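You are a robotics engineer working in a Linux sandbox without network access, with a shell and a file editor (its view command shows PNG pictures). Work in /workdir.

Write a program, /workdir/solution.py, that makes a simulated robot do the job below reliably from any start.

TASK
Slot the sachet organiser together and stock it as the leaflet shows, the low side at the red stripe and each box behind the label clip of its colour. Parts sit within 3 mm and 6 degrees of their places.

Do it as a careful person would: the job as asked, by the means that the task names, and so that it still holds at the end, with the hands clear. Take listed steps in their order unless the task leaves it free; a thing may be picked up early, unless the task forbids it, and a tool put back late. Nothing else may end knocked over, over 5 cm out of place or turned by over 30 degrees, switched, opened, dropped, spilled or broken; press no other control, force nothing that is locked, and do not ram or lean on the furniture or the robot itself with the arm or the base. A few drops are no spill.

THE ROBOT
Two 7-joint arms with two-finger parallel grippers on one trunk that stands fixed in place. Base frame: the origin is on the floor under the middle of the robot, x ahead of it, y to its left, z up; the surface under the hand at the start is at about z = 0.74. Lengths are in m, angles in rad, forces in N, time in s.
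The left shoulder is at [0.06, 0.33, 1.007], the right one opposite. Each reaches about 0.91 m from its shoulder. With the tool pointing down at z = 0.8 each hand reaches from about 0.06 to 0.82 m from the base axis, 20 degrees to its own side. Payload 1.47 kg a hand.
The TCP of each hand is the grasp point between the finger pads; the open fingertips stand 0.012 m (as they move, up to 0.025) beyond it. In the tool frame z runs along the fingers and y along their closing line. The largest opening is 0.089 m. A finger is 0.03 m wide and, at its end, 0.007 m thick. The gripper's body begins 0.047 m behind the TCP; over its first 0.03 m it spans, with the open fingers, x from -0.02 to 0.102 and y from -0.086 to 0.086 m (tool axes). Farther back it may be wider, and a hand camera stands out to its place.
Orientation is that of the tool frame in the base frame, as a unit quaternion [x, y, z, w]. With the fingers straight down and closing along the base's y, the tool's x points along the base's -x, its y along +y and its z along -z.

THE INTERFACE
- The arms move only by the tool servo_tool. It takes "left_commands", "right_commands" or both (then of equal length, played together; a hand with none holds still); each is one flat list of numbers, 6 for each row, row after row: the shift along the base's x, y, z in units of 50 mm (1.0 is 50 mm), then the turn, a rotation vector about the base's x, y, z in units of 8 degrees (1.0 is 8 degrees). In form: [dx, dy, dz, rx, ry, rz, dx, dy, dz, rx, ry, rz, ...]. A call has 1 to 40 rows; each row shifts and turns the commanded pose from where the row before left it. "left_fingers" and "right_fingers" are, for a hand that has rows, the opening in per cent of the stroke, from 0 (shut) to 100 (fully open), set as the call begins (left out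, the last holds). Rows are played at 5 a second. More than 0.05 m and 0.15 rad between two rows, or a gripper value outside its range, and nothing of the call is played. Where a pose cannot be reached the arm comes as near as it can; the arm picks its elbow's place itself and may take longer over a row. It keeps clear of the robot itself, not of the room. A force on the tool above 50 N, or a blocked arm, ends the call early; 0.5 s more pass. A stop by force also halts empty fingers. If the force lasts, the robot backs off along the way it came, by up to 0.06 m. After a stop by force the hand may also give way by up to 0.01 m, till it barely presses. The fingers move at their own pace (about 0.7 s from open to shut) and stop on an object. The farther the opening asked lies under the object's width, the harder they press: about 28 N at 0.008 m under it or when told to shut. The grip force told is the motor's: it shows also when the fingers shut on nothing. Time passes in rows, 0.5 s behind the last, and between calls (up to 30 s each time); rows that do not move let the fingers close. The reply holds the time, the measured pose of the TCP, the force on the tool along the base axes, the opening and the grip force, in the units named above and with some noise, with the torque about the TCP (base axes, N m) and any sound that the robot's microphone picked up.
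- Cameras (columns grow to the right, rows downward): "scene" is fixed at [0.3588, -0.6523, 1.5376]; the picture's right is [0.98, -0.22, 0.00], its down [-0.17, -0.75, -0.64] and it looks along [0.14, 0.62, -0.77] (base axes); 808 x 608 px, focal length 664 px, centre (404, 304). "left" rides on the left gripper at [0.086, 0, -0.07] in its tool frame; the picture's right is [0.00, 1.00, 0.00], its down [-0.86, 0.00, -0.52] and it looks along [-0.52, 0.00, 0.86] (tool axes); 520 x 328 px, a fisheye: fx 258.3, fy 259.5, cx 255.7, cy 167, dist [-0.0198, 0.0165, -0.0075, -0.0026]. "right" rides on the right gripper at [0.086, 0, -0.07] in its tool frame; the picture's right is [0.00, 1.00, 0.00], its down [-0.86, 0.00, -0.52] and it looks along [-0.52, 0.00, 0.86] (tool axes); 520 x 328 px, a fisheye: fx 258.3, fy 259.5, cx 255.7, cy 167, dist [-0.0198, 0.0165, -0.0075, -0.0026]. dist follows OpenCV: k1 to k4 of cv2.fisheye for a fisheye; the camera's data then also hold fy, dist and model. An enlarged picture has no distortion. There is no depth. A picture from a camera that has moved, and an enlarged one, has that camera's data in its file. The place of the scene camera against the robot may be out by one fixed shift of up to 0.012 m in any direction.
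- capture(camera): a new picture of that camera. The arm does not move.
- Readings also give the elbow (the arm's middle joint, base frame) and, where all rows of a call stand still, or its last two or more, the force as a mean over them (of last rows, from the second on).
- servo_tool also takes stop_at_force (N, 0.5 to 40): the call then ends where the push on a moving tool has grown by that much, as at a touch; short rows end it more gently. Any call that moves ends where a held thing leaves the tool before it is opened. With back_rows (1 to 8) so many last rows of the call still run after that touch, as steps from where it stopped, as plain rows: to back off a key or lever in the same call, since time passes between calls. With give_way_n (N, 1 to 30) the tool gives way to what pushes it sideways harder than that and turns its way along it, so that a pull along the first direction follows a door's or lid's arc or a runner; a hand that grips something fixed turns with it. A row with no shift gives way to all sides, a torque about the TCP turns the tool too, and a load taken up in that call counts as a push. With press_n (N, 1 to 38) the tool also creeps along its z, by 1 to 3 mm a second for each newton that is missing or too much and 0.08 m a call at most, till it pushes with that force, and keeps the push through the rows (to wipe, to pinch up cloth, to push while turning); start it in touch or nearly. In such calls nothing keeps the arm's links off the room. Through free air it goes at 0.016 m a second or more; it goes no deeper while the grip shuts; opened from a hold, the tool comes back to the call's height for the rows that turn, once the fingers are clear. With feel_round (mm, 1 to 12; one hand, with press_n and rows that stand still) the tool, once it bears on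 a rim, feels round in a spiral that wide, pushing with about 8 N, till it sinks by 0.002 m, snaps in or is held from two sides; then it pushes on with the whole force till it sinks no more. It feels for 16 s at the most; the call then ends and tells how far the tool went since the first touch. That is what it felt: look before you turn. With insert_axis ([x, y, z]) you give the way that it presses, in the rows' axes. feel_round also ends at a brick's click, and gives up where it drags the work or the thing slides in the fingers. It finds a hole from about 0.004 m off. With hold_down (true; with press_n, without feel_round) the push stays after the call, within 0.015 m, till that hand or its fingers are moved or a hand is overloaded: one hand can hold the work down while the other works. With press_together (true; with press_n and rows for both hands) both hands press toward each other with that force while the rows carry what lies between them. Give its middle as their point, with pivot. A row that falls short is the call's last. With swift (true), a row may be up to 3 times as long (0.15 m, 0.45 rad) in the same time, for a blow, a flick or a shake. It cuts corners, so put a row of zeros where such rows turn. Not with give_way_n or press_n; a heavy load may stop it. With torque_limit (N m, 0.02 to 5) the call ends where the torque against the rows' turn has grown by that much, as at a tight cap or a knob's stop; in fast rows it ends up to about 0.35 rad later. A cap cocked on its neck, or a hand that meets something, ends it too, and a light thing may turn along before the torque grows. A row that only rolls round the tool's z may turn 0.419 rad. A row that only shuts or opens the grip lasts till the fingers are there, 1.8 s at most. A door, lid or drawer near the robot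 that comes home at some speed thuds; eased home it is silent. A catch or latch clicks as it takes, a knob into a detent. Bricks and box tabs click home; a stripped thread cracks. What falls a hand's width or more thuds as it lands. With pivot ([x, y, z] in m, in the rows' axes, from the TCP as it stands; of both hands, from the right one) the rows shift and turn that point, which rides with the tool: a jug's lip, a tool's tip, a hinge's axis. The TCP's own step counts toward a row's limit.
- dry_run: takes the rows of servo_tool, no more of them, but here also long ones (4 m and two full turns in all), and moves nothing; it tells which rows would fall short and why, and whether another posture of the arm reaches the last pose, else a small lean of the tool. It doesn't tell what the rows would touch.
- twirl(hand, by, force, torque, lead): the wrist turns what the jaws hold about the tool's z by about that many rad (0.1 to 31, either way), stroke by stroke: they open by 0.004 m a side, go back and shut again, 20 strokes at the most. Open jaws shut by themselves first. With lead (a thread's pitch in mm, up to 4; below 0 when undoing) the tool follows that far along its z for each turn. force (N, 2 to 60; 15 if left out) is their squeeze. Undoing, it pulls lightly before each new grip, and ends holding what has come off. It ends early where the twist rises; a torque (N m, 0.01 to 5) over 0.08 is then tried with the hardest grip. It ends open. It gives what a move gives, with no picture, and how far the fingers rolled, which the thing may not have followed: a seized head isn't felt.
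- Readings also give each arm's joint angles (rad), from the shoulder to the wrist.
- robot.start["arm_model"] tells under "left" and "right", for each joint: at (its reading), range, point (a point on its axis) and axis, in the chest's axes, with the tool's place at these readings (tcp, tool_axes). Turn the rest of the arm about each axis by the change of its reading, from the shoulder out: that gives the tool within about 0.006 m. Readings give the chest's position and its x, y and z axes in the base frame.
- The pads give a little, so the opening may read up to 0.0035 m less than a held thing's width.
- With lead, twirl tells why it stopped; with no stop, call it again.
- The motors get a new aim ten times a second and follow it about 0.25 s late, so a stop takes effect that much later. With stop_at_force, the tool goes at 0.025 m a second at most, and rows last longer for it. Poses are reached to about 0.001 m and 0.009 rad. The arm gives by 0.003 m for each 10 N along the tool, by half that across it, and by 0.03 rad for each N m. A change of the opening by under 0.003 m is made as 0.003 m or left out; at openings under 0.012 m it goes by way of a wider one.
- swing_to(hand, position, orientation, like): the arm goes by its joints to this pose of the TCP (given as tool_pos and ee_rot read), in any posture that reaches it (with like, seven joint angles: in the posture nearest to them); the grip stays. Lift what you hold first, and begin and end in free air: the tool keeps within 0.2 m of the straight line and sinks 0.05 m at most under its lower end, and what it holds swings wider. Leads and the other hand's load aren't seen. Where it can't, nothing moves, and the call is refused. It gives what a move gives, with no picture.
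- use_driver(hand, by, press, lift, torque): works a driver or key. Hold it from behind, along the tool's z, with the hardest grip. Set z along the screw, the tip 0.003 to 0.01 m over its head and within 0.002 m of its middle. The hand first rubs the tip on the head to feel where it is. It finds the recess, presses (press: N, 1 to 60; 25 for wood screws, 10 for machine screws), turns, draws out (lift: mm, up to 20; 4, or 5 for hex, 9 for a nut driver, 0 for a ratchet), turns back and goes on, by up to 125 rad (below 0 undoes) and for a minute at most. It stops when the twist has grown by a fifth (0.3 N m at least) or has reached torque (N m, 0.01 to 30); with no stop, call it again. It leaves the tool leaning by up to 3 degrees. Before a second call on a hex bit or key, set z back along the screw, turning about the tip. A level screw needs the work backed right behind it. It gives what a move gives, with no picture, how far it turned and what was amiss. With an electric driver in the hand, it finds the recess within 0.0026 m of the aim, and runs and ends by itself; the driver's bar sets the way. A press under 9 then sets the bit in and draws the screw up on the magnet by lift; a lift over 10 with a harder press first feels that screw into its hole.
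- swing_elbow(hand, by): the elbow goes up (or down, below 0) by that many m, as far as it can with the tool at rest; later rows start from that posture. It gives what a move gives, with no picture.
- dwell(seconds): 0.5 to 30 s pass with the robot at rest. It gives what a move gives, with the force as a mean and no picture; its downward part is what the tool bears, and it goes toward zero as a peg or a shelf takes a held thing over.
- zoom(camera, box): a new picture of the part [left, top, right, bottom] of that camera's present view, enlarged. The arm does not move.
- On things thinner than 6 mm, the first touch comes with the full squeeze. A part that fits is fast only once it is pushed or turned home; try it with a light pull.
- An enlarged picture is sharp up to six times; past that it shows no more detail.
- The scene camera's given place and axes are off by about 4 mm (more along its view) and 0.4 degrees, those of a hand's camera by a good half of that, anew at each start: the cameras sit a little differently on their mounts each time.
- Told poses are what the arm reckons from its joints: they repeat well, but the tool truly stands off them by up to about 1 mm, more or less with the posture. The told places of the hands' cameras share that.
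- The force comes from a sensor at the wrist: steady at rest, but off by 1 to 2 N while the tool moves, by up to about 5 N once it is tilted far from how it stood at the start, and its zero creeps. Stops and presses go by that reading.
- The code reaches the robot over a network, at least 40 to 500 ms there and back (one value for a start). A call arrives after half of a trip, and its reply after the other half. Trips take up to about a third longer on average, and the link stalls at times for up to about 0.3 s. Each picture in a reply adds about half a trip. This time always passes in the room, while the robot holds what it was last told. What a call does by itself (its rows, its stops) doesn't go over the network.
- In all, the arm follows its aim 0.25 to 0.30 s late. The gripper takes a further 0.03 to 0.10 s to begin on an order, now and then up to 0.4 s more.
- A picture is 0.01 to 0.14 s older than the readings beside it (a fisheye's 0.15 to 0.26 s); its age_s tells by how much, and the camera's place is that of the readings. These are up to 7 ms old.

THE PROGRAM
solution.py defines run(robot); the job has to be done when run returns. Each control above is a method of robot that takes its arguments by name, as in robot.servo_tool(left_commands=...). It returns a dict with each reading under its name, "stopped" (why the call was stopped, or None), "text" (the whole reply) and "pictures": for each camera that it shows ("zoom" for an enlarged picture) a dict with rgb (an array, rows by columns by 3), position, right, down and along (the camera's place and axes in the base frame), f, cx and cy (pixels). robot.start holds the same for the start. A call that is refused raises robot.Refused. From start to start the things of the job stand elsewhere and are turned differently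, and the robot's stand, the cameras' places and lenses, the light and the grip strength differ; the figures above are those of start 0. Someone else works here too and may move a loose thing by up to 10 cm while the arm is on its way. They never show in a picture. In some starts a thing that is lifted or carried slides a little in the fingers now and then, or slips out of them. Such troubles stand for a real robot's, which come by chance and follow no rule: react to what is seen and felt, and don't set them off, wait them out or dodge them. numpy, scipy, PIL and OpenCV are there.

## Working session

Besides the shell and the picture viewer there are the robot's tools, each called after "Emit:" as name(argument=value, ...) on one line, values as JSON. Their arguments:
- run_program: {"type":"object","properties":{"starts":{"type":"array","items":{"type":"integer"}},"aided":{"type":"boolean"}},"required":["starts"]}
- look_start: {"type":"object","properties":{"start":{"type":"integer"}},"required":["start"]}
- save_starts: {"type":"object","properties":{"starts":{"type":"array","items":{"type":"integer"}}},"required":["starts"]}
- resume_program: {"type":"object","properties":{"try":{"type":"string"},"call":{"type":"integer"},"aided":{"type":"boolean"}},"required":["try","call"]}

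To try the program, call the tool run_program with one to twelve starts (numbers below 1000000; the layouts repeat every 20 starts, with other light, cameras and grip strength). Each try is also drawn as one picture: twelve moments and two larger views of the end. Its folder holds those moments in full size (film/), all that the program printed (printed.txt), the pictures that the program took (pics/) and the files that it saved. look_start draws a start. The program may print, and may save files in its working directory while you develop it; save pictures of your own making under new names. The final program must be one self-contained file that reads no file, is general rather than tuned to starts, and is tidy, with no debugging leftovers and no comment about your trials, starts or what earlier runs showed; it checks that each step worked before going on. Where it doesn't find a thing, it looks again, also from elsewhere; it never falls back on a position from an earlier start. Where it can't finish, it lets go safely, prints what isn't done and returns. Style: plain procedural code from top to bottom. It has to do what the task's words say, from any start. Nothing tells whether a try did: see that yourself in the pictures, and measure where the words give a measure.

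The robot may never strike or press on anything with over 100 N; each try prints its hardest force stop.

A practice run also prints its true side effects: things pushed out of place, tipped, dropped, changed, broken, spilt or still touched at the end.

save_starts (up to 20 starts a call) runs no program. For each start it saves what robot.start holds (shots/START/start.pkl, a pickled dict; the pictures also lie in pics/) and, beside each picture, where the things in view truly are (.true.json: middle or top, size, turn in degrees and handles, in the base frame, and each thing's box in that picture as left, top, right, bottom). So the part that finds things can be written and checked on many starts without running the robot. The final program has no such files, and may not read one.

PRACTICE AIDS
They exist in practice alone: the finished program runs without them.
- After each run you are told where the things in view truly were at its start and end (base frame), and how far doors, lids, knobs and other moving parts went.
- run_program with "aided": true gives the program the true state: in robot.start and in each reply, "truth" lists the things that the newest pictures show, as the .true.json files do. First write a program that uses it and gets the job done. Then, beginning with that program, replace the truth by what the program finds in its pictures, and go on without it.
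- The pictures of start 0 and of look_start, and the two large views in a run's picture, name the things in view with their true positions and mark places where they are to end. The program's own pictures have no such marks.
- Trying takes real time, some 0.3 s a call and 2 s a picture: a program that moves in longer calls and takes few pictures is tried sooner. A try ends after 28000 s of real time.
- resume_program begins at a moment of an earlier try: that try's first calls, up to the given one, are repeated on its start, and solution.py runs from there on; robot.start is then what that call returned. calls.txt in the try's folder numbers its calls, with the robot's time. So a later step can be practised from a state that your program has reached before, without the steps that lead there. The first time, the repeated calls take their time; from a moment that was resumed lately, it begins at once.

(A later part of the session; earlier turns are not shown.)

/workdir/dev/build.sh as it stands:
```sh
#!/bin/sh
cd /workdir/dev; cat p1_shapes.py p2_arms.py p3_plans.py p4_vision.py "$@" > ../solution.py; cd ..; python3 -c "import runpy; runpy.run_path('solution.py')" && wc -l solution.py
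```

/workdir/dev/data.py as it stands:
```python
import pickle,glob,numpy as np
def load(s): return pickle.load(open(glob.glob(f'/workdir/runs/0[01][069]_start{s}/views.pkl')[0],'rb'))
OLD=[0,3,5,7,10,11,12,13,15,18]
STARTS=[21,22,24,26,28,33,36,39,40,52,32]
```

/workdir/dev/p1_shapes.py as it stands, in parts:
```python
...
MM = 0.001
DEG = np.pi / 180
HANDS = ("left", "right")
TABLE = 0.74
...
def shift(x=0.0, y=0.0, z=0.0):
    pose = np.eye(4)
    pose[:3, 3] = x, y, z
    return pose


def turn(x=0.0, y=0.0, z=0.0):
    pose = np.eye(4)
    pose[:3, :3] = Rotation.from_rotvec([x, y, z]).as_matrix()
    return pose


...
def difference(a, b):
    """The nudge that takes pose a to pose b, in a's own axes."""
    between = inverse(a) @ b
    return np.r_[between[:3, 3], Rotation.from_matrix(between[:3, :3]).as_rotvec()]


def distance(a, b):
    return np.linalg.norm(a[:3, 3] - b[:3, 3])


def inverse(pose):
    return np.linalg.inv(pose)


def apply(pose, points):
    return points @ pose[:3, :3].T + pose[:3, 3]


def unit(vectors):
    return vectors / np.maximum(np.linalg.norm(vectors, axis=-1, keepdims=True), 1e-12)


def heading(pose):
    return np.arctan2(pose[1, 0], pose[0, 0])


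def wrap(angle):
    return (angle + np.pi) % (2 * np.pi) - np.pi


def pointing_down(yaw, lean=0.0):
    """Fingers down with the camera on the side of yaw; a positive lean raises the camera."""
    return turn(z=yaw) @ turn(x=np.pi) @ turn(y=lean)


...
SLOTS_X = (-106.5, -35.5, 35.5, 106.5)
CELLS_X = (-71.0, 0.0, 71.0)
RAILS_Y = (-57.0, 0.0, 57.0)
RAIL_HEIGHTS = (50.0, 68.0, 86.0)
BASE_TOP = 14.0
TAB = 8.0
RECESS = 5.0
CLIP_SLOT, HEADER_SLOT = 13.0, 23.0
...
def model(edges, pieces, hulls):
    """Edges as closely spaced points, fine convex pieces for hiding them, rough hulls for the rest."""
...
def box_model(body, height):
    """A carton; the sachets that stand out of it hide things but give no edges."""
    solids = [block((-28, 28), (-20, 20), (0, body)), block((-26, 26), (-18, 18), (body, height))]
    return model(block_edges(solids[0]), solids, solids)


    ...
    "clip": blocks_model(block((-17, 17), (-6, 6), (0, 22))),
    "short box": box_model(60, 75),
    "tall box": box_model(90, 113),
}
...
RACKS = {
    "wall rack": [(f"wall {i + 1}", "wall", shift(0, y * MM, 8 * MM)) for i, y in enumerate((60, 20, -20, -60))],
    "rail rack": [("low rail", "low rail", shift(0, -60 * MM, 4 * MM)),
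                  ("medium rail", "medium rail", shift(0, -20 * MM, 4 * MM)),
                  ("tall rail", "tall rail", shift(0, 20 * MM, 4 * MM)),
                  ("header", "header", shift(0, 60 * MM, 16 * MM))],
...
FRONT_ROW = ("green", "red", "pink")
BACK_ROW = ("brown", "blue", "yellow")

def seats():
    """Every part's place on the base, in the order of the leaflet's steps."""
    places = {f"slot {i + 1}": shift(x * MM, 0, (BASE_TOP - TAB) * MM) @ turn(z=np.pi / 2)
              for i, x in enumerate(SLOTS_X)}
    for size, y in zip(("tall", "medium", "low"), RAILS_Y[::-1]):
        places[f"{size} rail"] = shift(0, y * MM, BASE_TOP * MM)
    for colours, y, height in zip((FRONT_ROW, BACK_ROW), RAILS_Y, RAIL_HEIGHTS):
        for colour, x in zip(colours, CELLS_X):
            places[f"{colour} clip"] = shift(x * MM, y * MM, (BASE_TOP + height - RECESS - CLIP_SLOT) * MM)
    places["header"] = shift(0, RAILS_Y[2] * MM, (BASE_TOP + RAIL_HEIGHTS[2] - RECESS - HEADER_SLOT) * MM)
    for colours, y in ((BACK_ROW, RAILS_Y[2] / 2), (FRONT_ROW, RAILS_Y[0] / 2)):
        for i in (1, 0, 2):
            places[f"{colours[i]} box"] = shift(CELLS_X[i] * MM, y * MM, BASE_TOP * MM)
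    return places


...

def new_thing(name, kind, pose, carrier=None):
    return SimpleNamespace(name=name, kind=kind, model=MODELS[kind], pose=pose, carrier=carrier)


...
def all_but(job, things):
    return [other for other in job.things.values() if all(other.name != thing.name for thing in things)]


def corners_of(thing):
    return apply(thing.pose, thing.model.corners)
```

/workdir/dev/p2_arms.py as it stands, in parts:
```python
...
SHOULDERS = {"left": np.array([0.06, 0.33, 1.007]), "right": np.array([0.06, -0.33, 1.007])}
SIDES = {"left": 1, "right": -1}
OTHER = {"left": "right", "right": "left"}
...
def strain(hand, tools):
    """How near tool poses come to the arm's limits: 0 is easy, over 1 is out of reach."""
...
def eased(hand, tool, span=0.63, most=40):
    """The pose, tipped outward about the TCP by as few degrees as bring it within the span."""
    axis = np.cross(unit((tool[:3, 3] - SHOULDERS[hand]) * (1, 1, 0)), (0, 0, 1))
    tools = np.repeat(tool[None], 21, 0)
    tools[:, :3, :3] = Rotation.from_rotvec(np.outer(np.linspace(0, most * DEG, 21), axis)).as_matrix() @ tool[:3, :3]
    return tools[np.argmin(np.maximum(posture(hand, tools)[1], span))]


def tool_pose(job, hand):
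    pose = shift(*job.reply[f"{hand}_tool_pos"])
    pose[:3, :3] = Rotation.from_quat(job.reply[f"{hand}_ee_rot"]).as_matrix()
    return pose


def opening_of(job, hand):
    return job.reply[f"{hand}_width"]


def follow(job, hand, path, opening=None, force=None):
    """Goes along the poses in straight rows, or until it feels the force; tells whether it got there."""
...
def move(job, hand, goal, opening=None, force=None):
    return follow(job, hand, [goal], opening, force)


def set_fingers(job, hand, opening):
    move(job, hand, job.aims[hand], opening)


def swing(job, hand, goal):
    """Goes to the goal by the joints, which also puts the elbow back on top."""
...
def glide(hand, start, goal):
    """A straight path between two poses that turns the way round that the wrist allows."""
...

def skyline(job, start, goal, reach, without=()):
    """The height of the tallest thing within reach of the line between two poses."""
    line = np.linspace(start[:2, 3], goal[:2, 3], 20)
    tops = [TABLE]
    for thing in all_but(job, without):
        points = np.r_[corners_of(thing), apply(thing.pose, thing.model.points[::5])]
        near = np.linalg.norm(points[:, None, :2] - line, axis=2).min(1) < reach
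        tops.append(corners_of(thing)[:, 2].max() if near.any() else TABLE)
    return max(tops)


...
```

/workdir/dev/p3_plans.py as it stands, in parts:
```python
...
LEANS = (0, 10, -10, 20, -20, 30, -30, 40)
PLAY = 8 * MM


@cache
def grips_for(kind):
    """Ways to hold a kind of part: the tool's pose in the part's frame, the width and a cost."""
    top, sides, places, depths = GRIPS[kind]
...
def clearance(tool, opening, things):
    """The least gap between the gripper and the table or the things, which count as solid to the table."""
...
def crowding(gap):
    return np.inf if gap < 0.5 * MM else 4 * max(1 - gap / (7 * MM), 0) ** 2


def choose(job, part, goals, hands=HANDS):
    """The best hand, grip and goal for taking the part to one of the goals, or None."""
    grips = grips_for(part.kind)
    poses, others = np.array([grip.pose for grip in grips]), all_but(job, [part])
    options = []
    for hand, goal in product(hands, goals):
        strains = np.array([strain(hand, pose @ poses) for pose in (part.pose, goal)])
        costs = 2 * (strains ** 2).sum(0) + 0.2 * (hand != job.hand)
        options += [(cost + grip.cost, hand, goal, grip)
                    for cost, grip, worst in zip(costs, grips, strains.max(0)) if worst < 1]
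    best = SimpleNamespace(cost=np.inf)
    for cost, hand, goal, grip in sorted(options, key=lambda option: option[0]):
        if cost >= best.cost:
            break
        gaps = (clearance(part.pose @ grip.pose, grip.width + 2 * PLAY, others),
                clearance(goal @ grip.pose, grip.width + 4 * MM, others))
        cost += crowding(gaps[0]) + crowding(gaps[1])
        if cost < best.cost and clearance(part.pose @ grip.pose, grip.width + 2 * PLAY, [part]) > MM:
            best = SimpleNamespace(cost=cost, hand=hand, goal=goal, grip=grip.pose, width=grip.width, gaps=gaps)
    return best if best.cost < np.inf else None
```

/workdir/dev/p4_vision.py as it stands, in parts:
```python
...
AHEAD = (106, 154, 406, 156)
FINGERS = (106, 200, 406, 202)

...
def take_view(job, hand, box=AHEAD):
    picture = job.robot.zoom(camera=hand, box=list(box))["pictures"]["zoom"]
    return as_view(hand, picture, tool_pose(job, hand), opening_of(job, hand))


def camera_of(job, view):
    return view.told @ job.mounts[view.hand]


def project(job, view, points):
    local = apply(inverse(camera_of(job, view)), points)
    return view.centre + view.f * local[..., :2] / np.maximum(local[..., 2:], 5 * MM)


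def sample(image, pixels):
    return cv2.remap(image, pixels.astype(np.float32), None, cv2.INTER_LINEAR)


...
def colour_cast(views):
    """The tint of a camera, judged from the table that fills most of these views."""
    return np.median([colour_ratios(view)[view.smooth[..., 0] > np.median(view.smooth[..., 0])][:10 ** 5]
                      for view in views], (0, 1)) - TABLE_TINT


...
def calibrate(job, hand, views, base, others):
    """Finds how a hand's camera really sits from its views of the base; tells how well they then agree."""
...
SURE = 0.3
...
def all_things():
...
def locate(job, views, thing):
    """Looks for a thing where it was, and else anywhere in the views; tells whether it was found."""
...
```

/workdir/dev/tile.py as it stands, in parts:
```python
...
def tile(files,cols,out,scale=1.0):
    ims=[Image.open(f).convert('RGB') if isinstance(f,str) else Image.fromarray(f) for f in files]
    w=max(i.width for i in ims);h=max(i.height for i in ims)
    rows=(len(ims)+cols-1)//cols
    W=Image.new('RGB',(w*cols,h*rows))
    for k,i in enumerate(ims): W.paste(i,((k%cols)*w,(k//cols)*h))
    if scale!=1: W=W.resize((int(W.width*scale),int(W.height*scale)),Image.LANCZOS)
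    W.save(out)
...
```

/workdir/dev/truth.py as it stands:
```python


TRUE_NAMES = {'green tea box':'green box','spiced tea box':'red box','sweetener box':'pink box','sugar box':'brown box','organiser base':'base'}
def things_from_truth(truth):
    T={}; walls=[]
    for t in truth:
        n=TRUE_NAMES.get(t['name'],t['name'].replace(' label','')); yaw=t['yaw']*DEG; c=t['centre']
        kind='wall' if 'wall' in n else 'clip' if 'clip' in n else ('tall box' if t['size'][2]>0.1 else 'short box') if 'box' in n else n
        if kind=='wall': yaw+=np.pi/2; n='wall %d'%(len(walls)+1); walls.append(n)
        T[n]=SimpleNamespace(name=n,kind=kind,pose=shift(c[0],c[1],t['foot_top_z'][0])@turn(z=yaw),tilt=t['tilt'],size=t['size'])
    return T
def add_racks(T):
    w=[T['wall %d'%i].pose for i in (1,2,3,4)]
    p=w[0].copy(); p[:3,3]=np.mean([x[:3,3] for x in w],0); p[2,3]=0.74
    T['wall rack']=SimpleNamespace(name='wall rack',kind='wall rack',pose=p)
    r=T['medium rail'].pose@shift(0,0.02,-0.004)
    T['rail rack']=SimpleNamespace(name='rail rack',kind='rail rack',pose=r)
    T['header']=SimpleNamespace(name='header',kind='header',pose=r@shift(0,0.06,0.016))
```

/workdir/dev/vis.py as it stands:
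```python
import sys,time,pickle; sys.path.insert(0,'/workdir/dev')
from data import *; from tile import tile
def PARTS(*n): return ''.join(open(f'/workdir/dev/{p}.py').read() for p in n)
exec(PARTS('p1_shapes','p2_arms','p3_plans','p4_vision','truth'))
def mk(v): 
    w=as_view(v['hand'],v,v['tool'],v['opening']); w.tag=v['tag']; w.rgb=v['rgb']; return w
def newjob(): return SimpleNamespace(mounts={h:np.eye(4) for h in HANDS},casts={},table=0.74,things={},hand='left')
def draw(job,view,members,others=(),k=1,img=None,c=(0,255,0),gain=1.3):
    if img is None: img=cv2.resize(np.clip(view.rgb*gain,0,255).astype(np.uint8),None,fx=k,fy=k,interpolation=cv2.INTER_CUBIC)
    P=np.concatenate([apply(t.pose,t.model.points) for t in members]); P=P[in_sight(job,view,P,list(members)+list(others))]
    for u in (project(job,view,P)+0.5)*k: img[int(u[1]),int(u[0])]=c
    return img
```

View /workdir/pics/t.png

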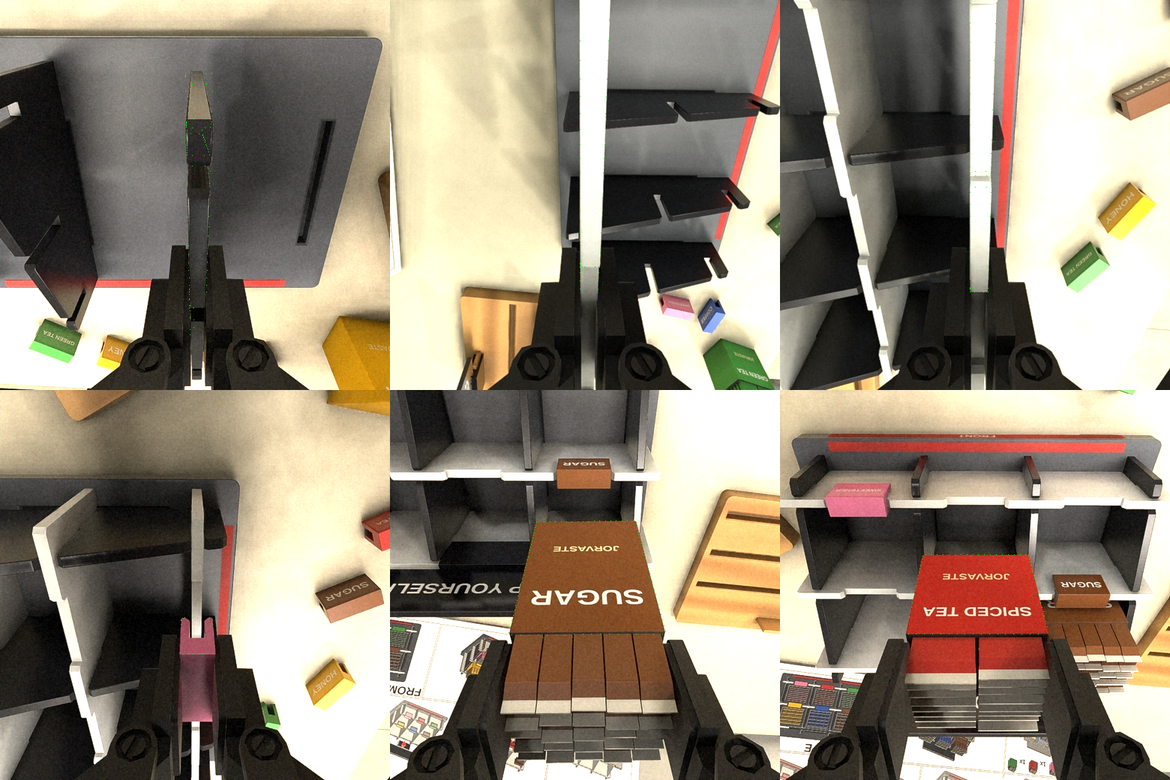

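```bash
cd /workdir; cat > /tmp/e.py <<'E'
exec(open('/workdir/dev/vis.py').read())
vs=pickle.load(open('/workdir/runs/008_start9/views.pkl','rb')); job=newjob(); ims=[]
for v in vs:
    tag,name=v['tag'].split(' ',1)
    if 'box' not in name or tag=='done': continue
    T=things_from_truth(v['truth']); w=mk(v)
    if name not in T: continue
    tp=T[name].pose; eye=apply(inverse(tp),camera_of(job,w)[:3,3])
    ax=np.argmax(np.abs(eye[:2])-np.array([0.028,0.02])); zs=np.arange(-6,120,0.25)
    pts=np.zeros((len(zs),9,3)); pts[...,2]=zs[:,None]*MM; pts[...,ax]=np.sign(eye[ax])*(0.028,0.02)[ax]; pts[...,1-ax]=np.linspace(-0.016,0.016,9)
    col=np.median(sample(w.smooth,project(job,w,apply(tp,pts))),1); g=np.linalg.norm(np.gradient(col,axis=0),axis=1)
    pk=[i for i in range(1,len(g)-1) if g[i]>g[i-1] and g[i]>=g[i+1] and g[i]>0.2*g.max()]
    print(v['tag'],(eye/MM).round(),[(zs[i],int(g[i])) for i in pk][:9])
    if tag=='pick': ims.append(draw(job,w,[new_thing(name,T[name].kind,tp)],gain=1.3))
tile(ims,4,'/workdir/pics/t.png',0.55)
E
python3 /tmp/e.py | sed 's/np.float64//g'
```

```text
pick brown box [  0. 101. 250.] [((62.25), 8), ((63.25), 7), ((63.75), 7), ((64.75), 6), ((66.5), 8), ((67.0), 6), ((68.5), 6), ((70.0), 11), ((114.0), 13)]
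held brown box [  0. 100. 160.] [((2.25), 21), ((26.75), 9), ((31.5), 10), ((61.25), 19), ((62.0), 13), ((62.75), 10), ((63.25), 15), ((64.5), 13), ((66.5), 10)]
put brown box [ -0. 100. 161.] [((28.0), 10), ((28.75), 10), ((31.25), 8), ((32.5), 13), ((61.5), 17), ((62.5), 30), ((63.0), 34), ((63.75), 29), ((64.25), 10)]
pick red box [  0. 109. 229.] [((77.5), 12), ((81.5), 10), ((83.0), 29), ((87.25), 25), ((89.5), 30), ((94.0), 21), ((95.5), 28), ((100.5), 23), ((102.0), 30)]
held red box [  0. 109. 139.] [((0.5), 13), ((20.75), 10), ((39.75), 18), ((42.75), 13), ((44.0), 17), ((45.25), 20), ((55.0), 13), ((56.75), 11), ((73.0), 22)]
put red box [  0. 108. 139.] [((41.75), 29), ((74.5), 32), ((96.25), 46), ((107.5), 144)]
pick green box [  0.  69. 258.] [((49.25), 4), ((50.0), 4), ((84.25), 7), ((85.5), 8), ((86.25), 8), ((88.0), 5), ((91.75), 19), ((92.25), 19), ((93.75), 15)]
held green box [  0.  70. 169.] [((0.0), 10), ((0.75), 10), ((76.75), 22), ((81.75), 47), ((84.0), 11), ((87.5), 31), ((88.75), 43), ((92.75), 18), ((93.75), 35)]
put green box [ -0.  70. 169.] [((76.25), 18), ((81.75), 31), ((87.25), 18), ((88.25), 35), ((92.75), 24), ((93.5), 39), ((99.0), 35), ((104.0), 22), ((106.75), 28)]
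pick pink box [ -0. 101. 228.] [((55.0), 11), ((59.0), 8), ((79.5), 9), ((81.25), 25), ((82.0), 20), ((87.25), 22), ((88.0), 14), ((88.5), 16), ((89.25), 25)]
held pink box [  1. 102. 139.] [((-0.5), 17), ((55.5), 25), ((57.5), 15), ((73.0), 12), ((77.5), 39), ((80.75), 13), ((82.5), 11), ((83.75), 11), ((85.25), 38)]
put pink box [ -0. 101. 138.] [((55.25), 23), ((76.75), 23), ((90.5), 20), ((92.75), 19), ((93.5), 37), ((94.25), 24), ((96.0), 50), ((96.5), 30), ((97.25), 45)]
```

View /workdir/pics/t.png

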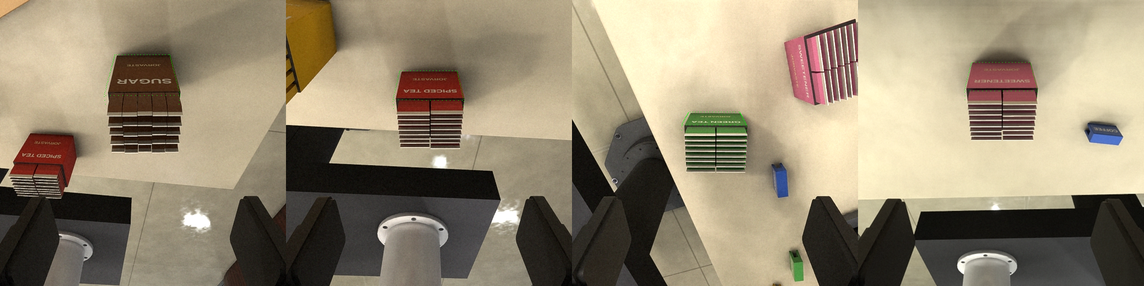

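```bash
cd /workdir; cat > /tmp/e.py <<'E'
exec(open('/workdir/dev/vis.py').read())
from PIL import Image
vs=pickle.load(open('/workdir/runs/008_start9/views.pkl','rb')); job=newjob(); ims=[]
for v in vs:
    tag,name=v['tag'].split(' ',1)
    if v['tag'] not in ('held brown box','held red box','held pink box','pick brown box','pick red box','pick green box'): continue
    T=things_from_truth(v['truth']); w=mk(v); tp=T[name].pose; k=3
    X,Z=np.meshgrid(np.arange(-34,34,1/k),np.arange(120,-6,-1/k))
    top=113 if 'brown' in name else 75
    pts=np.stack([X,0*X+20,Z],-1) if tag=='held' else np.stack([X,Z-57,0*X+top],-1)
    im=np.clip(sample(w.rgb,project(job,w,apply(tp,pts*MM)))*1.4,0,255).astype(np.uint8)
    for z in range(0,120,10):
        r=int((120-z-(0 if tag=='held' else 7))*k); im[r,:14]=(0,255,255); cv2.putText(im,str(z if tag=='held' else z-50),(0,r-2),0,0.35,(0,255,255))
    for x in (-28,28): im[::4,(x+34)*k]=(0,255,255)
    ims.append(im)
Image.fromarray(np.hstack(ims)).save('/workdir/pics/t.png')
E
python3 /tmp/e.py
```

```text
(no output)
```

View /workdir/pics/t.png

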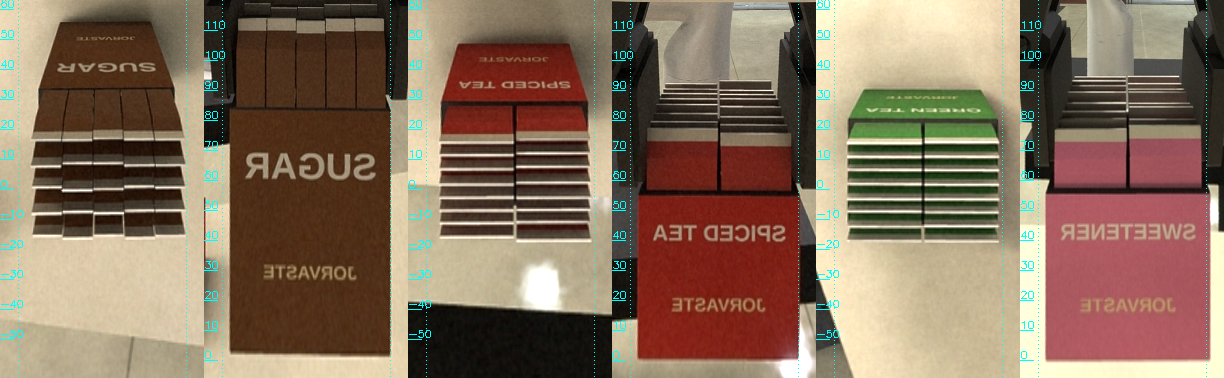

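```bash
cd /workdir; python3 - <<'E'
p='dev/p1_shapes.py'; s=open(p).read()
s=s.replace('box_model(60, 75)','box_model(55, 75)').replace('box_model(90, 113)','box_model(81, 113)')
old=s[s.index('def seats():'):s.index('def new_thing(')]
s=s.replace(old,'''def leaflet():
    """The leaflet's steps, each with the seats on the base that it fills."""
    def seat(x, y, z):
        return shift(x * MM, y * MM, (BASE_TOP + z) * MM)

    rows = list(zip((FRONT_ROW, BACK_ROW), RAILS_Y, RAIL_HEIGHTS))
    return [
        {f"slot {i + 1}": seat(x, 0, -TAB) @ turn(z=np.pi / 2) for i, x in enumerate(SLOTS_X)},
        *[{f"{size} rail": seat(0, y, 0)} for size, y in zip(("tall", "medium", "low"), RAILS_Y[::-1])],
        {f"{colour} clip": seat(x, y, height - RECESS - CLIP_SLOT)
         for colours, y, height in rows for colour, x in zip(colours, CELLS_X)},
        {"header": seat(0, RAILS_Y[2], RAIL_HEIGHTS[2] - RECESS - HEADER_SLOT)},
        *[{f"{colour} box": seat(x, y + RAILS_Y[2] / 2, 0) for colour, x in zip(colours, CELLS_X)}
          for colours, y, _ in rows[::-1]],
    ]


STEPS = leaflet()
SEATS = {name: seat for step in STEPS for name, seat in step.items()}


''')
open(p,'w').write(s)

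p='dev/p2_arms.py'; s=open(p).read()
old=s[s.index('def skyline('):]
s=s.replace(old,'''def skyline(job):
    """The height of the tallest thing that stands on the table."""
    return max(corners_of(thing)[:, 2].max() for thing in job.things.values() if thing.carrier not in HANDS)


def at_height(pose, z):
    return shift(z=max(z - pose[2, 3], 0)) @ pose


def rise(job, hand):
    """Takes an empty hand straight up out from between things, and on to a height for travel."""
    start, clear = job.aims[hand], skyline(job) + 0.06
    if start[2, 3] < clear - 5 * MM:
        follow(job, hand, [at_height(start, min(start[2, 3] + 0.04, clear)), eased(hand, at_height(start, clear))])


def park(job, hand):
    rest = shift(0.25, 0.62 * SIDES[hand], 1.08) @ pointing_down(SIDES[hand])
    if distance(job.aims[hand], rest) > 0.02:
        rise(job, hand)
        swing(job, hand, rest)


def go_to(job, hand, goal):
    """Brings an empty hand over everything to the goal or above it, with the other arm out of the way."""
    park(job, OTHER[hand])
    job.hand = hand
    rise(job, hand)
    swing(job, hand, eased(hand, at_height(goal, skyline(job) + 0.06)))


def carry(job, hand, part, grip, goal):
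    """Lifts the held part just over everything and brings the tool to the goal or above it."""
    hanging, floor = apply(inverse(grip), part.model.corners), skyline(job) + 0.015
    start = job.aims[hand]
    ends = [start, goal]
    for _ in range(3):
        ends = [eased(hand, shift(z=max(floor - apply(end, hanging)[:, 2].min(), 0)) @ end) for end in ends]
    straight = shift(z=min(ends[0][2, 3] - start[2, 3], 0.03)) @ start
    return follow(job, hand, [straight, ends[0], *glide(hand, *ends)])
''')
open(p,'w').write(s)

p='dev/p3_plans.py'; s=open(p).read()
old=s[s.index('def choose('):]
s=s.replace(old,'''def choose(job, part, goals, hands=HANDS):
    """The best hand, grip and goal for taking the part to one of the goals; its cost is endless if there is none."""
    grips = grips_for(part.kind)
    poses, others = np.array([grip.pose for grip in grips]), all_but(job, [part])
    options = []
    for hand, goal in product(hands, goals):
        strains = np.array([np.maximum(strain(hand, pose @ poses), strain(hand, shift(z=lift) @ pose @ poses))
                            for pose, lift in ((part.pose, 0.03), (goal, ENTRY[part.kind] + 5 * MM))])
        costs = 2 * (strains ** 2).sum(0) + 0.2 * (hand != job.hand)
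        options += [(cost + grip.cost, hand, goal, grip)
                    for cost, grip, worst in zip(costs, grips, strains.max(0)) if worst < 1]
    best = SimpleNamespace(cost=np.inf, part=part)
    for cost, hand, goal, grip in sorted(options, key=lambda option: option[0]):
        if cost >= best.cost:
            break
        cost += crowding(clearance(goal @ grip.pose, grip.width + 4 * MM, others))
        if cost < best.cost:
            cost += crowding(clearance(part.pose @ grip.pose, grip.width + 2 * PLAY, others))
        if cost < best.cost and clearance(part.pose @ grip.pose, grip.width + 2 * PLAY, [part]) > MM:
            best = SimpleNamespace(cost=cost, part=part, hand=hand, goal=goal, grip=grip.pose, width=grip.width)
    return best
''')
s=s.replace('PLAY = 8 * MM\n','''PLAY = 8 * MM

# How far over its seat a part first meets the organiser.
ENTRY = {"wall": 8 * MM, "low rail": 50 * MM, "medium rail": 68 * MM, "tall rail": 86 * MM, "header": 30 * MM,
         "clip": 18 * MM, "short box": 72 * MM, "tall box": 90 * MM}
''')
open(p,'w').write(s)

p='dev/p4_vision.py'; s=open(p).read()
s=s.replace('FINGERS = (106, 200, 406, 202)','WIDE = (96, 163, 416, 165)')
open(p,'w').write(s)
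E
cat > dev/p5_job.py <<'E'


# ---------------------------------------------------------------- looking

def require(condition, trouble):
    if not condition:
        raise RuntimeError(trouble)


def survey(job, x=0.44):
    """Views of the whole table from high up."""
    views = []
    for hand in HANDS:
        for y, lean in ((0.44, 42), (0.44, 24), (0.13, 24), (0.13, 42)):
            go_to(job, hand, shift(x, SIDES[hand] * y, 1.12) @ pointing_down(0, lean * DEG))
            views.append(take_view(job, hand, WIDE))
    return views


def nearer_hand(pose):
    return "left" if pose[1, 3] > 0 else "right"


def circle(job, hand, place, z):
    """Views of a place from three sides."""
    way = (place[:3, 3] - SHOULDERS[hand]) * (1, 1, 0)
    x, y, _ = SHOULDERS[hand] + unit(way) * np.clip(np.linalg.norm(way), 0.3, 0.62)
    views = []
    for yaw in np.arctan2(way[1], way[0]) + np.array([-110, 0, 110]) * DEG:
        go_to(job, hand, shift(x, y, z) @ pointing_down(yaw))
        views.append(take_view(job, hand))
    return views


def search(job, thing):
    """Looks for a thing round its last place, then over the whole table from two rows of viewpoints."""
    if abs(thing.pose[0, 3]) < 1 and locate(job, circle(job, nearer_hand(thing.pose), thing.pose, 1.05), thing):
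        return
    require(any(locate(job, survey(job, x), thing) for x in (0.52, 0.36)), f"the {thing.name} isn't to be found")


def get_bearings(job):
    """Finds the base, learns from it how the cameras sit, and then finds all the other things."""
    base, views = job.things["base"], survey(job)
    for hand in HANDS:
        job.casts[hand] = colour_cast([view for view in views if view.hand == hand])
    if not locate(job, views, base):
        search(job, base)
    for hand in HANDS[::-1]:
        for _ in range(3):
            close = circle(job, hand, base.pose, 0.92)
            if locate(job, close[1:2], base) and calibrate(job, hand, close, base, []) > SURE:
                break
            job.mounts[hand] = np.eye(4)
            search(job, base)
    loose = [thing for thing in all_but(job, [base]) if not thing.carrier]
    for thing in [thing for thing in loose if not locate(job, views, thing)]:
        search(job, thing)


# ---------------------------------------------------------------- picking and putting

def support_of(job, thing):
    return job.things.get(thing.carrier, thing)


def near(a, b, reach, degrees):
    step = difference(a, b)
    return np.linalg.norm(step[:3]) < reach and np.linalg.norm(step[3:]) < degrees * DEG


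def holds(job, plan):
    return plan.width * 0.7 < opening_of(job, plan.hand) < plan.width * 1.05 + 1.5 * MM


def pick(job, plan):
    """Takes a last look at the part and grips it; tells whether the hand now holds it."""
    part, hand, expected = plan.part, plan.hand, plan.part.pose
    go_to(job, hand, expected @ plan.grip @ shift(z=-0.09))
    if not locate(job, [take_view(job, hand)], support_of(job, part)):
        search(job, support_of(job, part))
        return False
    if not near(expected, part.pose, 8 * MM, 12):
        return False
    tool, opening = part.pose @ plan.grip, plan.width + 2 * PLAY
    move(job, hand, eased(hand, at_height(tool, job.aims[hand][2, 3])), opening)
    if follow(job, hand, [shift(z=0.04) @ tool, tool], force=5):
        set_fingers(job, hand, 0)
        if holds(job, plan):
            plan.origin = part.carrier, part.pose
            part.carrier = hand
            return True
        set_fingers(job, hand, opening)
    return False


def line_up(job, plan, board, seat):
    """Carries the held part to just over a seat, as seen from high up and then from close by."""
    part, hand = plan.part, plan.hand
    for _ in range(4):
        expected = board.pose
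        carry(job, hand, part, plan.grip, expected @ seat @ plan.grip)
        if not holds(job, plan):
            return False
        if not sight(job, plan, board):
            move(job, hand, eased(hand, shift(z=0.15) @ job.aims[hand]))
            sight(job, plan, board)
        elif near(expected, board.pose, 10 * MM, 5):
            hover = eased(hand, shift(z=ENTRY[part.kind] + 0.02) @ board.pose @ seat @ plan.grip)
            above = eased(hand, at_height(hover, job.aims[hand][2, 3]))
            if follow(job, hand, [above, hover], force=8) and sight(job, plan, board):
                return holds(job, plan)
    return False


def sight(job, plan, board):
    plan.part.pose = tool_pose(job, plan.hand) @ inverse(plan.grip)
    return locate(job, [take_view(job, plan.hand)], board)


def lower(job, plan, goal):
    """Lowers the held part till it bears on something; tells how far over the goal that is."""
    hand, tool = plan.hand, goal @ plan.grip
    move(job, hand, shift(z=ENTRY[plan.part.kind] + 5 * MM) @ tool)
    move(job, hand, shift(z=-10 * MM) @ tool, force=7)
    return tool_pose(job, hand)[2, 3] - tool[2, 3]


def let_go(job, plan, carrier, pose):
    set_fingers(job, plan.hand, max(opening_of(job, plan.hand) + 5 * MM, 16 * MM))
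    plan.part.carrier, plan.part.pose = carrier, pose
    rise(job, plan.hand)


def put(job, plan, board, seat):
    """Sets the held part into its seat; tells whether it went in."""
    for _ in range(3):
        if not line_up(job, plan, board, seat):
            return False
        height = lower(job, plan, board.pose @ seat)
        if not holds(job, plan):
            return False
        if height < max(ENTRY[plan.part.kind] / 3, 3 * MM) or _ == 2:
            let_go(job, plan, board.name, board.pose @ seat)
            return True
    return False


def recover(job, plan):
    part, tool = plan.part, tool_pose(job, plan.hand)
    require(not holds(job, plan), f"the {part.name} doesn't go in")
    set_fingers(job, plan.hand, 0.03)
    pose = tool @ inverse(plan.grip)
    part.carrier, part.pose = None, shift(*pose[:2, 3], TABLE) @ turn(z=heading(pose))
    search(job, part)


# ---------------------------------------------------------------- the job

def plan_for(job, name):
    goal = job.things["base"].pose @ SEATS[name]
    if name in job.things:
        return choose(job, job.things[name], [goal, goal @ turn(z=np.pi)])
    walls = [thing for thing in job.things.values() if thing.kind == "wall" and thing.name not in job.filled.values()]
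    return min((choose(job, wall, [goal]) for wall in walls), key=lambda plan: plan.cost)


def fill(job, step):
    """Fills a step's open seats, the hardest first."""
    base = job.things["base"]
    for _ in range(3 * len(step) + 3):
        plans = {name: plan_for(job, name) for name in step if name not in job.filled}
        if not plans:
            return
        name = max(plans, key=lambda name: plans[name].cost)
        plan = plans[name]
        require(plan.cost < np.inf, f"no hand can bring the {plan.part.name} to its place")
        seat = inverse(base.pose) @ plan.goal
        if pick(job, plan):
            if put(job, plan, base, seat):
                job.filled[name] = plan.part.name
            else:
                recover(job, plan)
    require(False, "too many tries")


def inspect(job, names):
    base = job.things["base"]
    views = circle(job, nearer_hand(base.pose), base.pose, skyline(job) + 0.08)
    return locate(job, views, base)


def run(robot):
    job = SimpleNamespace(robot=robot, reply=robot.start, things=all_things(), filled={}, hand="left",
                          aims={}, casts={}, mounts={hand: np.eye(4) for hand in HANDS})
    job.aims = {hand: tool_pose(job, hand) for hand in HANDS}
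    try:
        get_bearings(job)
        for step in STEPS:
            fill(job, step)
            inspect(job, step)
    except (RuntimeError, robot.Refused) as trouble:
        print(f"Stopped, because {trouble}. Not done:", ", ".join(name for name in SEATS if name not in job.filled))
    for hand in HANDS:
        park(job, hand)
E
cat > dev/dbg.py <<'E'


import pickle, time, os, functools
LOG=open('log.txt','w') if 'runs' in os.getcwd() else None
DBG=SimpleNamespace(job=None,n=0,truth=None,depth=0,tag='')
def P(*a): print('%4.0f'%DBG.job.reply['time'] if DBG.job else '',' '*DBG.depth+' '.join(str(x) for x in a),file=LOG,flush=True)
def TR():
    return things_from_truth(DBG.truth) if DBG.truth else {}
def fmt(d): return '(%.1f %.1f %.1f|%.1f)'%(*(d[:3]/MM),d[5]/DEG)
def err(t,pose=None):
    T=TR(); pose=t.pose if pose is None else pose
    if not T: return ''
    if t.kind=='wall': c=min((x for x in T.values() if x.kind=='wall'),key=lambda x:distance(x.pose,pose))
    elif t.kind=='wall rack': return err(new_thing('wall','wall',pose@RACKS['wall rack'][0][2]))
    elif t.kind=='rail rack': return err(new_thing('low rail','low rail',pose@RACKS['rail rack'][0][2]))
    elif t.name in T: c=T[t.name]
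    else: return ''
    d=difference(pose,c.pose); d[5]=wrap(heading(c.pose)-heading(pose))
    if t.kind not in ('wall','base'): d[5]=wrap(2*d[5])/2
    return fmt(d)+(' tilt %s'%c.tilt if c.tilt else '')
class Spy:
    def __init__(s,r): s.r=r; s.start=r.start; s.Refused=r.Refused; DBG.truth=r.start.get('truth'); s.calls=0
    def __getattr__(s,k):
        f=getattr(s.r,k)
        def g(**kw):
            before=TR(); s.calls+=1
            try: r=f(**kw)
            except s.Refused as e: P('REFUSED',k,str(e)[:150]); raise
            DBG.truth=r.get('truth')
            st=r.get('stopped')
            if st and 'as much as was asked' not in st: P('STOP call',s.calls,k,st[:140])
            if 'sound' in r.get('text','') : P('SOUND',[l for l in r['text'].split('\n') if 'sound' in l][:1])
            if 'feel_round' in kw: P('FEEL',r['text'][:400].replace('\n',' / '))
            held=[t for t in DBG.job.things.values() if t.carrier in HANDS] if DBG.job else []
            for n,t in TR().items():
                if n in before and not any(h.kind==t.kind for h in held) and (distance(t.pose,before[n].pose)>0.004 or abs(t.tilt-before[n].tilt)>4):
                    P('MOVED call',s.calls,k,n,(before[n].pose[:3,3]*1000).round(),'->',(t.pose[:3,3]*1000).round(),'dyaw %.0f'%(wrap(heading(t.pose)-heading(before[n].pose))/DEG),'tilt',t.tilt,'hand',np.round(DBG.job.aims[DBG.job.hand][:3,3]*1000))
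            return r
        return g
def state(job): return dict(things={n:(t.kind,t.pose.copy(),t.carrier) for n,t in job.things.items()},mounts=dict(job.mounts),casts=dict(job.casts),filled=dict(job.filled),hand=job.hand)
_as_view=as_view
def as_view(hand,picture,tool,opening):
    DBG.n+=1; os.makedirs('v',exist_ok=True)
    pickle.dump(dict(picture,hand=hand,tool=tool,opening=opening,truth=DBG.truth,tag=DBG.tag,state=state(DBG.job),call=DBG.job.robot.calls),open('v/%03d.pkl'%DBG.n,'wb'))
    v=_as_view(hand,picture,tool,opening); v.n=DBG.n; return v
def spy(name,before=None,after=None):
    f=globals()[name]
    def g(*a,**k):
        if a and hasattr(a[0],'things'): DBG.job=a[0]
        if before: P(name,before(*a,**k)); DBG.depth+=1
        try: r=f(*a,**k)
        finally: DBG.depth-=bool(before)
        if after:
            m=after(r,*a,**k)
            if m is not None: P(name,'=',m)
        return r
    globals()[name]=g
MERITS=[]
def inhand(job,plan): return err(plan.part,tool_pose(job,plan.hand)@inverse(plan.grip))+' w %.1f'%(opening_of(job,plan.hand)/MM)
def _m(): r=' '.join('%.2f'%m for m in MERITS[:1])+('/'+' '.join('%.2f'%m for m in sorted(MERITS[1:])[::-1][:2]) if MERITS[1:] else ''); MERITS.clear(); return r
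spy('try_pose',after=lambda r,*a:MERITS.append(r[0]))
spy('locate',after=lambda r,job,views,t,*a:'%s v%d %s %s err %s'%(t.name,views[-1].n,bool(r),_m(),err(t)))
spy('calibrate',after=lambda r,job,h,*a:'%s %.2f %s %s'%(h,r,(difference(np.eye(4),job.mounts[h])/([MM]*3+[DEG]*3)).round(2),err(job.things['base'])))
spy('get_bearings',before=lambda job:'')
spy('search',before=lambda job,t,*a:t.name)
spy('pick',before=lambda job,p:'%s %s cost %.1f grip %s lean %.0f call %d'%(p.part.name,p.hand,p.cost,(p.grip[:3,3]/MM).round(),np.arcsin(p.grip[2,0])/DEG,job.robot.calls),after=lambda r,job,p:'%s %s'%(r,inhand(job,p)))
spy('put',before=lambda job,p,*a:'',after=lambda r,job,p,*a:'%s %s'%(r,err(p.part)))
spy('sight',after=lambda r,job,p,*a:'hand '+inhand(job,p))
spy('lower',after=lambda r,job,p,goal:'%.1f %s %s'%(r/MM,err(p.part,goal),np.round(job.reply[p.hand+'_ft_force'],1)))
spy('recover',before=lambda job,p:'%s %s'%(p.part.name,inhand(job,p)))
spy('inspect',before=lambda job,n:'')
def final(job):
    T=TR()
    if not T: return
    B=T['base'].pose; out=[]
    for n,seat in SEATS.items():
        e=err(new_thing(n,'wall' if 'slot' in n else job.things[n].kind,B@seat))
        if e: out.append(n+e)
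    P('FINAL',' '.join(out))
_run=run
def run(robot):
    t0=time.time()
    try: _run(Spy(robot))
    finally: final(DBG.job); P('real %.0f s, calls %d, views %d'%(time.time()-t0,DBG.job.robot.calls,DBG.n))
E
sh dev/build.sh p5_job.py truth.py dbg.py
```

```text
1143 solution.py
```

Emit:
run_program(starts=[41], aided=true)

```text
start 41: the program crashed; ended at 121 s after 51 calls; force stops 0; side effects: none; picture: runs/013_start41/film.png
truly, at the start (base frame, m): organiser base middle [0.503, -0.021, 0.747], turned -176.0 degrees; sloping wall middle [0.578, -0.152, 0.797], turned -92.0 degrees; sloping wall middle [0.577, -0.192, 0.797], turned -92.0 degrees; sloping wall middle [0.575, -0.232, 0.797], turned -92.0 degrees; sloping wall middle [0.574, -0.272, 0.797], turned -92.0 degrees; low rail middle [0.424, 0.292, 0.769], turned -85.0 degrees; medium rail middle [0.464, 0.295, 0.778], turned -85.0 degrees; tall rail middle [0.504, 0.299, 0.787], turned -85.0 degrees; green label clip middle [0.364, 0.18, 0.751], turned -103.0 degrees; green tea box middle [0.352, 0.285, 0.777], turned -100.0 degrees; red label clip middle [0.343, -0.142, 0.751], turned 83.0 degrees; spiced tea box middle [0.471, -0.351, 0.777], turned -74.0 degrees; pink label clip middle [0.388, 0.106, 0.751], turned -55.0 degrees; sweetener box middle [0.339, 0.381, 0.777], turned -20.0 degrees; brown label clip middle [0.377, -0.157, 0.751], turned -86.0 degrees; sugar box middle [0.309, -0.396, 0.796], turned -167.0 degrees
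truly, at the end (base frame, m): organiser base middle [0.503, -0.021, 0.747], turned -176.0 degrees; sloping wall middle [0.397, -0.028, 0.795], turned -176.0 degrees; sloping wall middle [0.576, -0.192, 0.797], turned -92.0 degrees; sloping wall middle [0.575, -0.232, 0.797], turned -92.0 degrees; sloping wall middle [0.574, -0.272, 0.797], turned -92.0 degrees; low rail middle [0.424, 0.292, 0.769], turned -85.0 degrees; medium rail middle [0.464, 0.295, 0.778], turned -85.0 degrees; tall rail middle [0.504, 0.299, 0.787], turned -85.0 degrees; green label clip middle [0.364, 0.18, 0.751], turned -103.0 degrees; green tea box middle [0.352, 0.285, 0.777], turned -100.0 degrees; red label clip middle [0.343, -0.142, 0.751], turned 83.0 degrees; spiced tea box middle [0.471, -0.351, 0.777], turned -74.0 degrees; pink label clip middle [0.388, 0.106, 0.751], turned -55.0 degrees; sweetener box middle [0.339, 0.381, 0.777], turned -20.0 degrees; brown label clip middle [0.377, -0.157, 0.751], turned -86.0 degrees; sugar box middle [0.309, -0.396, 0.796], turned -167.0 degrees
Traceback (most recent call last):
  File "solution.py", line 1142, in run
    try: _run(Spy(robot))
         ~~~~^^^^^^^^^^^^
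  File "solution.py", line 1036, in run
    fill(job, step)
    ~~~~^^^^^^^^^^^
  File "solution.py", line 1019, in fill
    recover(job, plan)
    ~~~~~~~^^^^^^^^^^^
  File "solution.py", line 1110, in g
    try: r=f(*a,**k)
           ~^^^^^^^^
  File "solution.py", line 991, in recover
    search(job, part)
    ~~~~~~^^^^^^^^^^^
  File "solution.py", line 1110, in g
    try: r=f(*a,**k)
           ~^^^^^^^^
  File "solution.py", line 873, in search
    if abs(thing.pose[0, 3]) < 1 and locate(job, circle(job, nearer_hand(thing.pose), thing.pose, 1.05), thing):
                                     ~~~~~~^^^^^^^^^^^^^^^^^^^^^^^^^^^^^^^^^^^^^^^^^^^^^^^^^^^^^^^^^^^^^^^^^^^^
  File "solution.py", line 1110, in g
    try: r=f(*a,**k)
           ~^^^^^^^^
  File "solution.py", line 828, in locate
    tries = [try_pose(job, views, members, others, thing.pose)]
             ~~~~~~~~^^^^^^^^^^^^^^^^^^^^^^^^^^^^^^^^^^^^^^^^^
  File "solution.py", line 1110, in g
    try: r=f(*a,**k)
           ~^^^^^^^^
  File "solution.py", line 821, in try_pose
    return support * min(colour_share(job, views, moved[0], others + moved[1:]) / 0.7, 1), change @ start
                         ~~~~~~~~~~~~^^^^^^^^^^^^^^^^^^^^^^^^^^^^^^^^^^^^^^^^^^
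  File "solution.py", line 794, in colour_share
    hits, pixels = sum(evidence(job, view, colour_of(thing), others)[silhouette(job, view, [thing])].sum(0)
                   ~~~^^^^^^^^^^^^^^^^^^^^^^^^^^^^^^^^^^^^^^^^^^^^^^^^^^^^^^^^^^^^^^^^^^^^^^^^^^^^^^^^^^^^^
  File "solution.py", line 794, in <genexpr>
    hits, pixels = sum(evidence(job, view, colour_of(thing), others)[silhouette(job, view, [thing])].sum(0)
                       ~~~~~~~~^^^^^^^^^^^^^^^^^^^^^^^^^^^^^^^^^^^^^
  File "solution.py", line 620, in evidence
    view.masks[colour] = colour_mask(job, view, colour)
                         ~~~~~~~~~~~^^^^^^^^^^^^^^^^^^^
  File "solution.py", line 610, in colour_mask
    low, high, pale, sure = COLOURS[colour]
                            ~~~~~~~^^^^^^^^
KeyError: 'wall'
```

```bash
cd /workdir; cat runs/013_start41/log.txt | cut -c1-200
```

```text
   0 get_bearings 
  25  locate = base v8 True 0.00/0.49 err (0.8 -0.8 0.0|0.3)
  37  locate = base v10 True 0.48 err (-0.4 -2.6 0.0|0.3)
  37  calibrate = right 0.62 [-1.09 -1.03  1.38  0.02 -0.1  -0.07] (0.2 0.4 0.0|0.3)
  52  locate = base v13 True 0.58 err (1.1 0.1 0.0|0.1)
  52  calibrate = left 0.62 [-0.19  0.06  0.7  -0.03  0.15  0.3 ] (0.2 -0.1 0.0|0.4)
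  52  locate = rail rack v8 True 0.00/0.42 0.31 err (-0.2 -0.9 0.0|0.3)
  52  locate = wall rack v8 True 0.00/0.59 0.47 err (0.8 -0.2 0.0|-0.3)
  52  locate = brown box v8 True 0.00/0.75 0.63 err (1.2 0.3 0.0|0.6)
  52  locate = blue box v8 True 0.00/0.79 0.49 err 
  52  locate = yellow box v8 True 0.00/0.67 0.38 err 
  52  locate = green box v8 True 0.00/0.58 0.36 err (0.3 1.0 0.0|-0.2)
  52  locate = red box v8 True 0.00/0.72 0.38 err (0.4 -0.8 0.0|1.0)
  52  locate = pink box v8 True 0.00/0.69 0.49 err (1.1 0.4 0.0|-0.2)
  52  locate = brown clip v8 True 0.00/0.58 err (0.2 -0.2 0.0|-0.5)
  52  locate = blue clip v8 True 0.00/0.73 0.22 err 
  52  locate = yellow clip v8 True 0.00/0.64 err 
  52  locate = green clip v8 True 0.00/0.57 0.22 err (0.3 -0.0 0.0|0.5)
  52  locate = red clip v8 True 0.00/0.64 0.32 err (1.0 0.1 0.0|0.2)
  52  locate = pink clip v8 True 0.00/0.61 0.34 err (-0.1 0.0 0.0|1.4)
  52 pick wall 1 right cost 0.8 grip [ 0.  0. 75.] lean 0 call 31
  88  locate = wall rack v15 True 0.66 err (-0.5 -0.2 0.0|-0.4)
  96 pick = True (-0.6 -0.3 -0.2|-0.3) w 4.7
  96 put 
 100  locate = base v16 True 0.59 err (0.2 0.1 0.0|0.5)
 100  sight = hand (-0.8 0.1 -0.1|0.4) w 4.7
 105  locate = base v17 True 0.69 err (-0.2 0.1 0.0|0.2)
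 105  sight = hand (-0.9 0.8 -0.9|0.4) w 4.7
 108  lower = 5.1 (-1.0 0.6 5.0|0.2) [ 0.2 -0.9 -0.7]
 108  STOP call 44 servo_tool stopped in row 5 (right hand): the held thing left the tool; the commanded pose is now the measured one
 110 put = False (0.1 0.7 -27.9|0.4)
 110 recover wall 1 (0.0 0.9 -122.4|-0.1) w 0.0
 112  search wall 1
 120 FINAL slot 1(175.7 -45.6 2.0|84.0) slot 2(-0.4 -141.7 0.0|0.0) slot 3(-0.4 -70.7 0.0|0.0) slot 4(-0.4 0.3 0.0|0.0) tall rail(-23.3 -376.2 -10.0|-89.0) medium rail(16.9 -318.0 -10.0|-89.0) low rai
 120 real 205 s, calls 51, views 20
```

```bash
cd /workdir; sed -n 38,48p runs/013_start41/calls.txt | cut -c1-260; ls runs/013_start41 runs/013_start41/film; python3 - <<'E'
import pickle
for n in (17,):
    v=pickle.load(open('/workdir/runs/013_start41/v/%03d.pkl'%n,'rb')); print([t for t in v['truth'] if 'wall' in t['name'] or 'base' in t['name']][:2])
E
head -12 runs/008_start9/log.txt | cut -c1-200
```

```text
38 99.9 s servo_tool
39 100.2 s zoom
40 105.2 s servo_tool
41 105.5 s zoom
42 106.8 s servo_tool
43 108.4 s servo_tool
44 110.4 s servo_tool
45 111.8 s servo_tool
46 113.2 s swing_to
47 113.5 s zoom
48 116.8 s swing_to
runs/013_start41:
calls.txt
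film
film.png
log.txt
pics
printed.txt
solution.py
v

runs/013_start41/film:
00_0s.png
01_7s.png
02_18s.png
03_25s.png
04_30s.png
05_45s.png
06_52s.png
07_94s.png
08_100s.png
09_105s.png
10_120s.png
11_121s.png
[{'name': 'organiser base', 'centre': [0.503, -0.021, 0.747], 'size': [0.25, 0.16, 0.014], 'yaw': -176.0, 'tilt': 0, 'foot_top_z': [0.74, 0.754]}, {'name': 'sloping wall', 'centre': [0.397, -0.027, 0.822], 'size': [0.005, 0.14, 0.097], 'yaw': -176.0, 'tilt': 0, 'foot_top_z': [0.773, 0.871]}]
== slot 1 right cost 0.8 grip [ 0.  0. 75.] w 0.005 gaps [0.0114 0.0418] t 7.6
 grip True 0.0048 19.8 [-0.4  0.1  0.6] [-0.9  0.5  0. ] yaw 0 tilt 0
 lifted None 0.0048 [-0.1  0.3 -0.6] [-0.1 -0.6 -0.3] yaw 0 tilt 0
 swung None 0.0048 [-0.5  0.1 -0.2] yaw 0 tilt 0
 hover [-0.7  0.1 -1. ] yaw 0 tilt 0 base [-0. -0.  0.] yaw 0 tilt 0
  4:3.4[2, 0, -1] 4:3.5[2, 0, -1] 2:2.1[3, 0, 0] 0:0.6[1, 0, 1] -2:0.5[2, 0, 3] -4:0.3[1, -1, 6] -7:0.3[-1, -3, 11]
 in [0.1 0.1 0. ] yaw 0 tilt 0
 done [0.1 0.1 0. ] yaw 0 tilt 0 base [-0. -0.  0.] yaw 0 tilt 0
== slot 2 right cost 0.6 grip [ 0.  0. 75.] w 0.005 gaps [0.0116 0.03  ] t 38.5
 grip True 0.0052 19.9 [0.1 0.1 0.2] [0. 0. 0.] yaw 0 tilt 0
 lifted None 0.0048 [-0.2  0.1 -0.3] [ 0.1  0.2 -1.2] yaw -0 tilt 0
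 swung None 0.0048 [-0.5  0.5 -0.8] yaw 0 tilt 0
```

```bash
cd /workdir; cat > dev/x4.py <<'E'
def run(robot):
    job=SimpleNamespace(robot=robot,reply=robot.start,aims={},hand='right'); job.aims={h:tool_pose(job,h) for h in HANDS}
    print(robot.start['text'][:300].replace('\n',' / '))
    def show():
        w=[t for t in job.reply['truth'] if 'wall' in t['name']][0]
        print(np.round(job.reply['right_tool_pos'],4),np.round(job.reply['right_ft_force'],1),np.round(job.reply['right_wrist_torque'],2),job.reply['right_width'],w['centre'],w['tilt'],job.reply['stopped'])
    show()
    for dz in (-2,-2,-2,2,2,2,2,2,2,4,10,20,40):
        move(job,'right',shift(z=dz*MM)@job.aims['right']); show()
E
sh dev/build.sh x4.py
```

```text
845 solution.py
```

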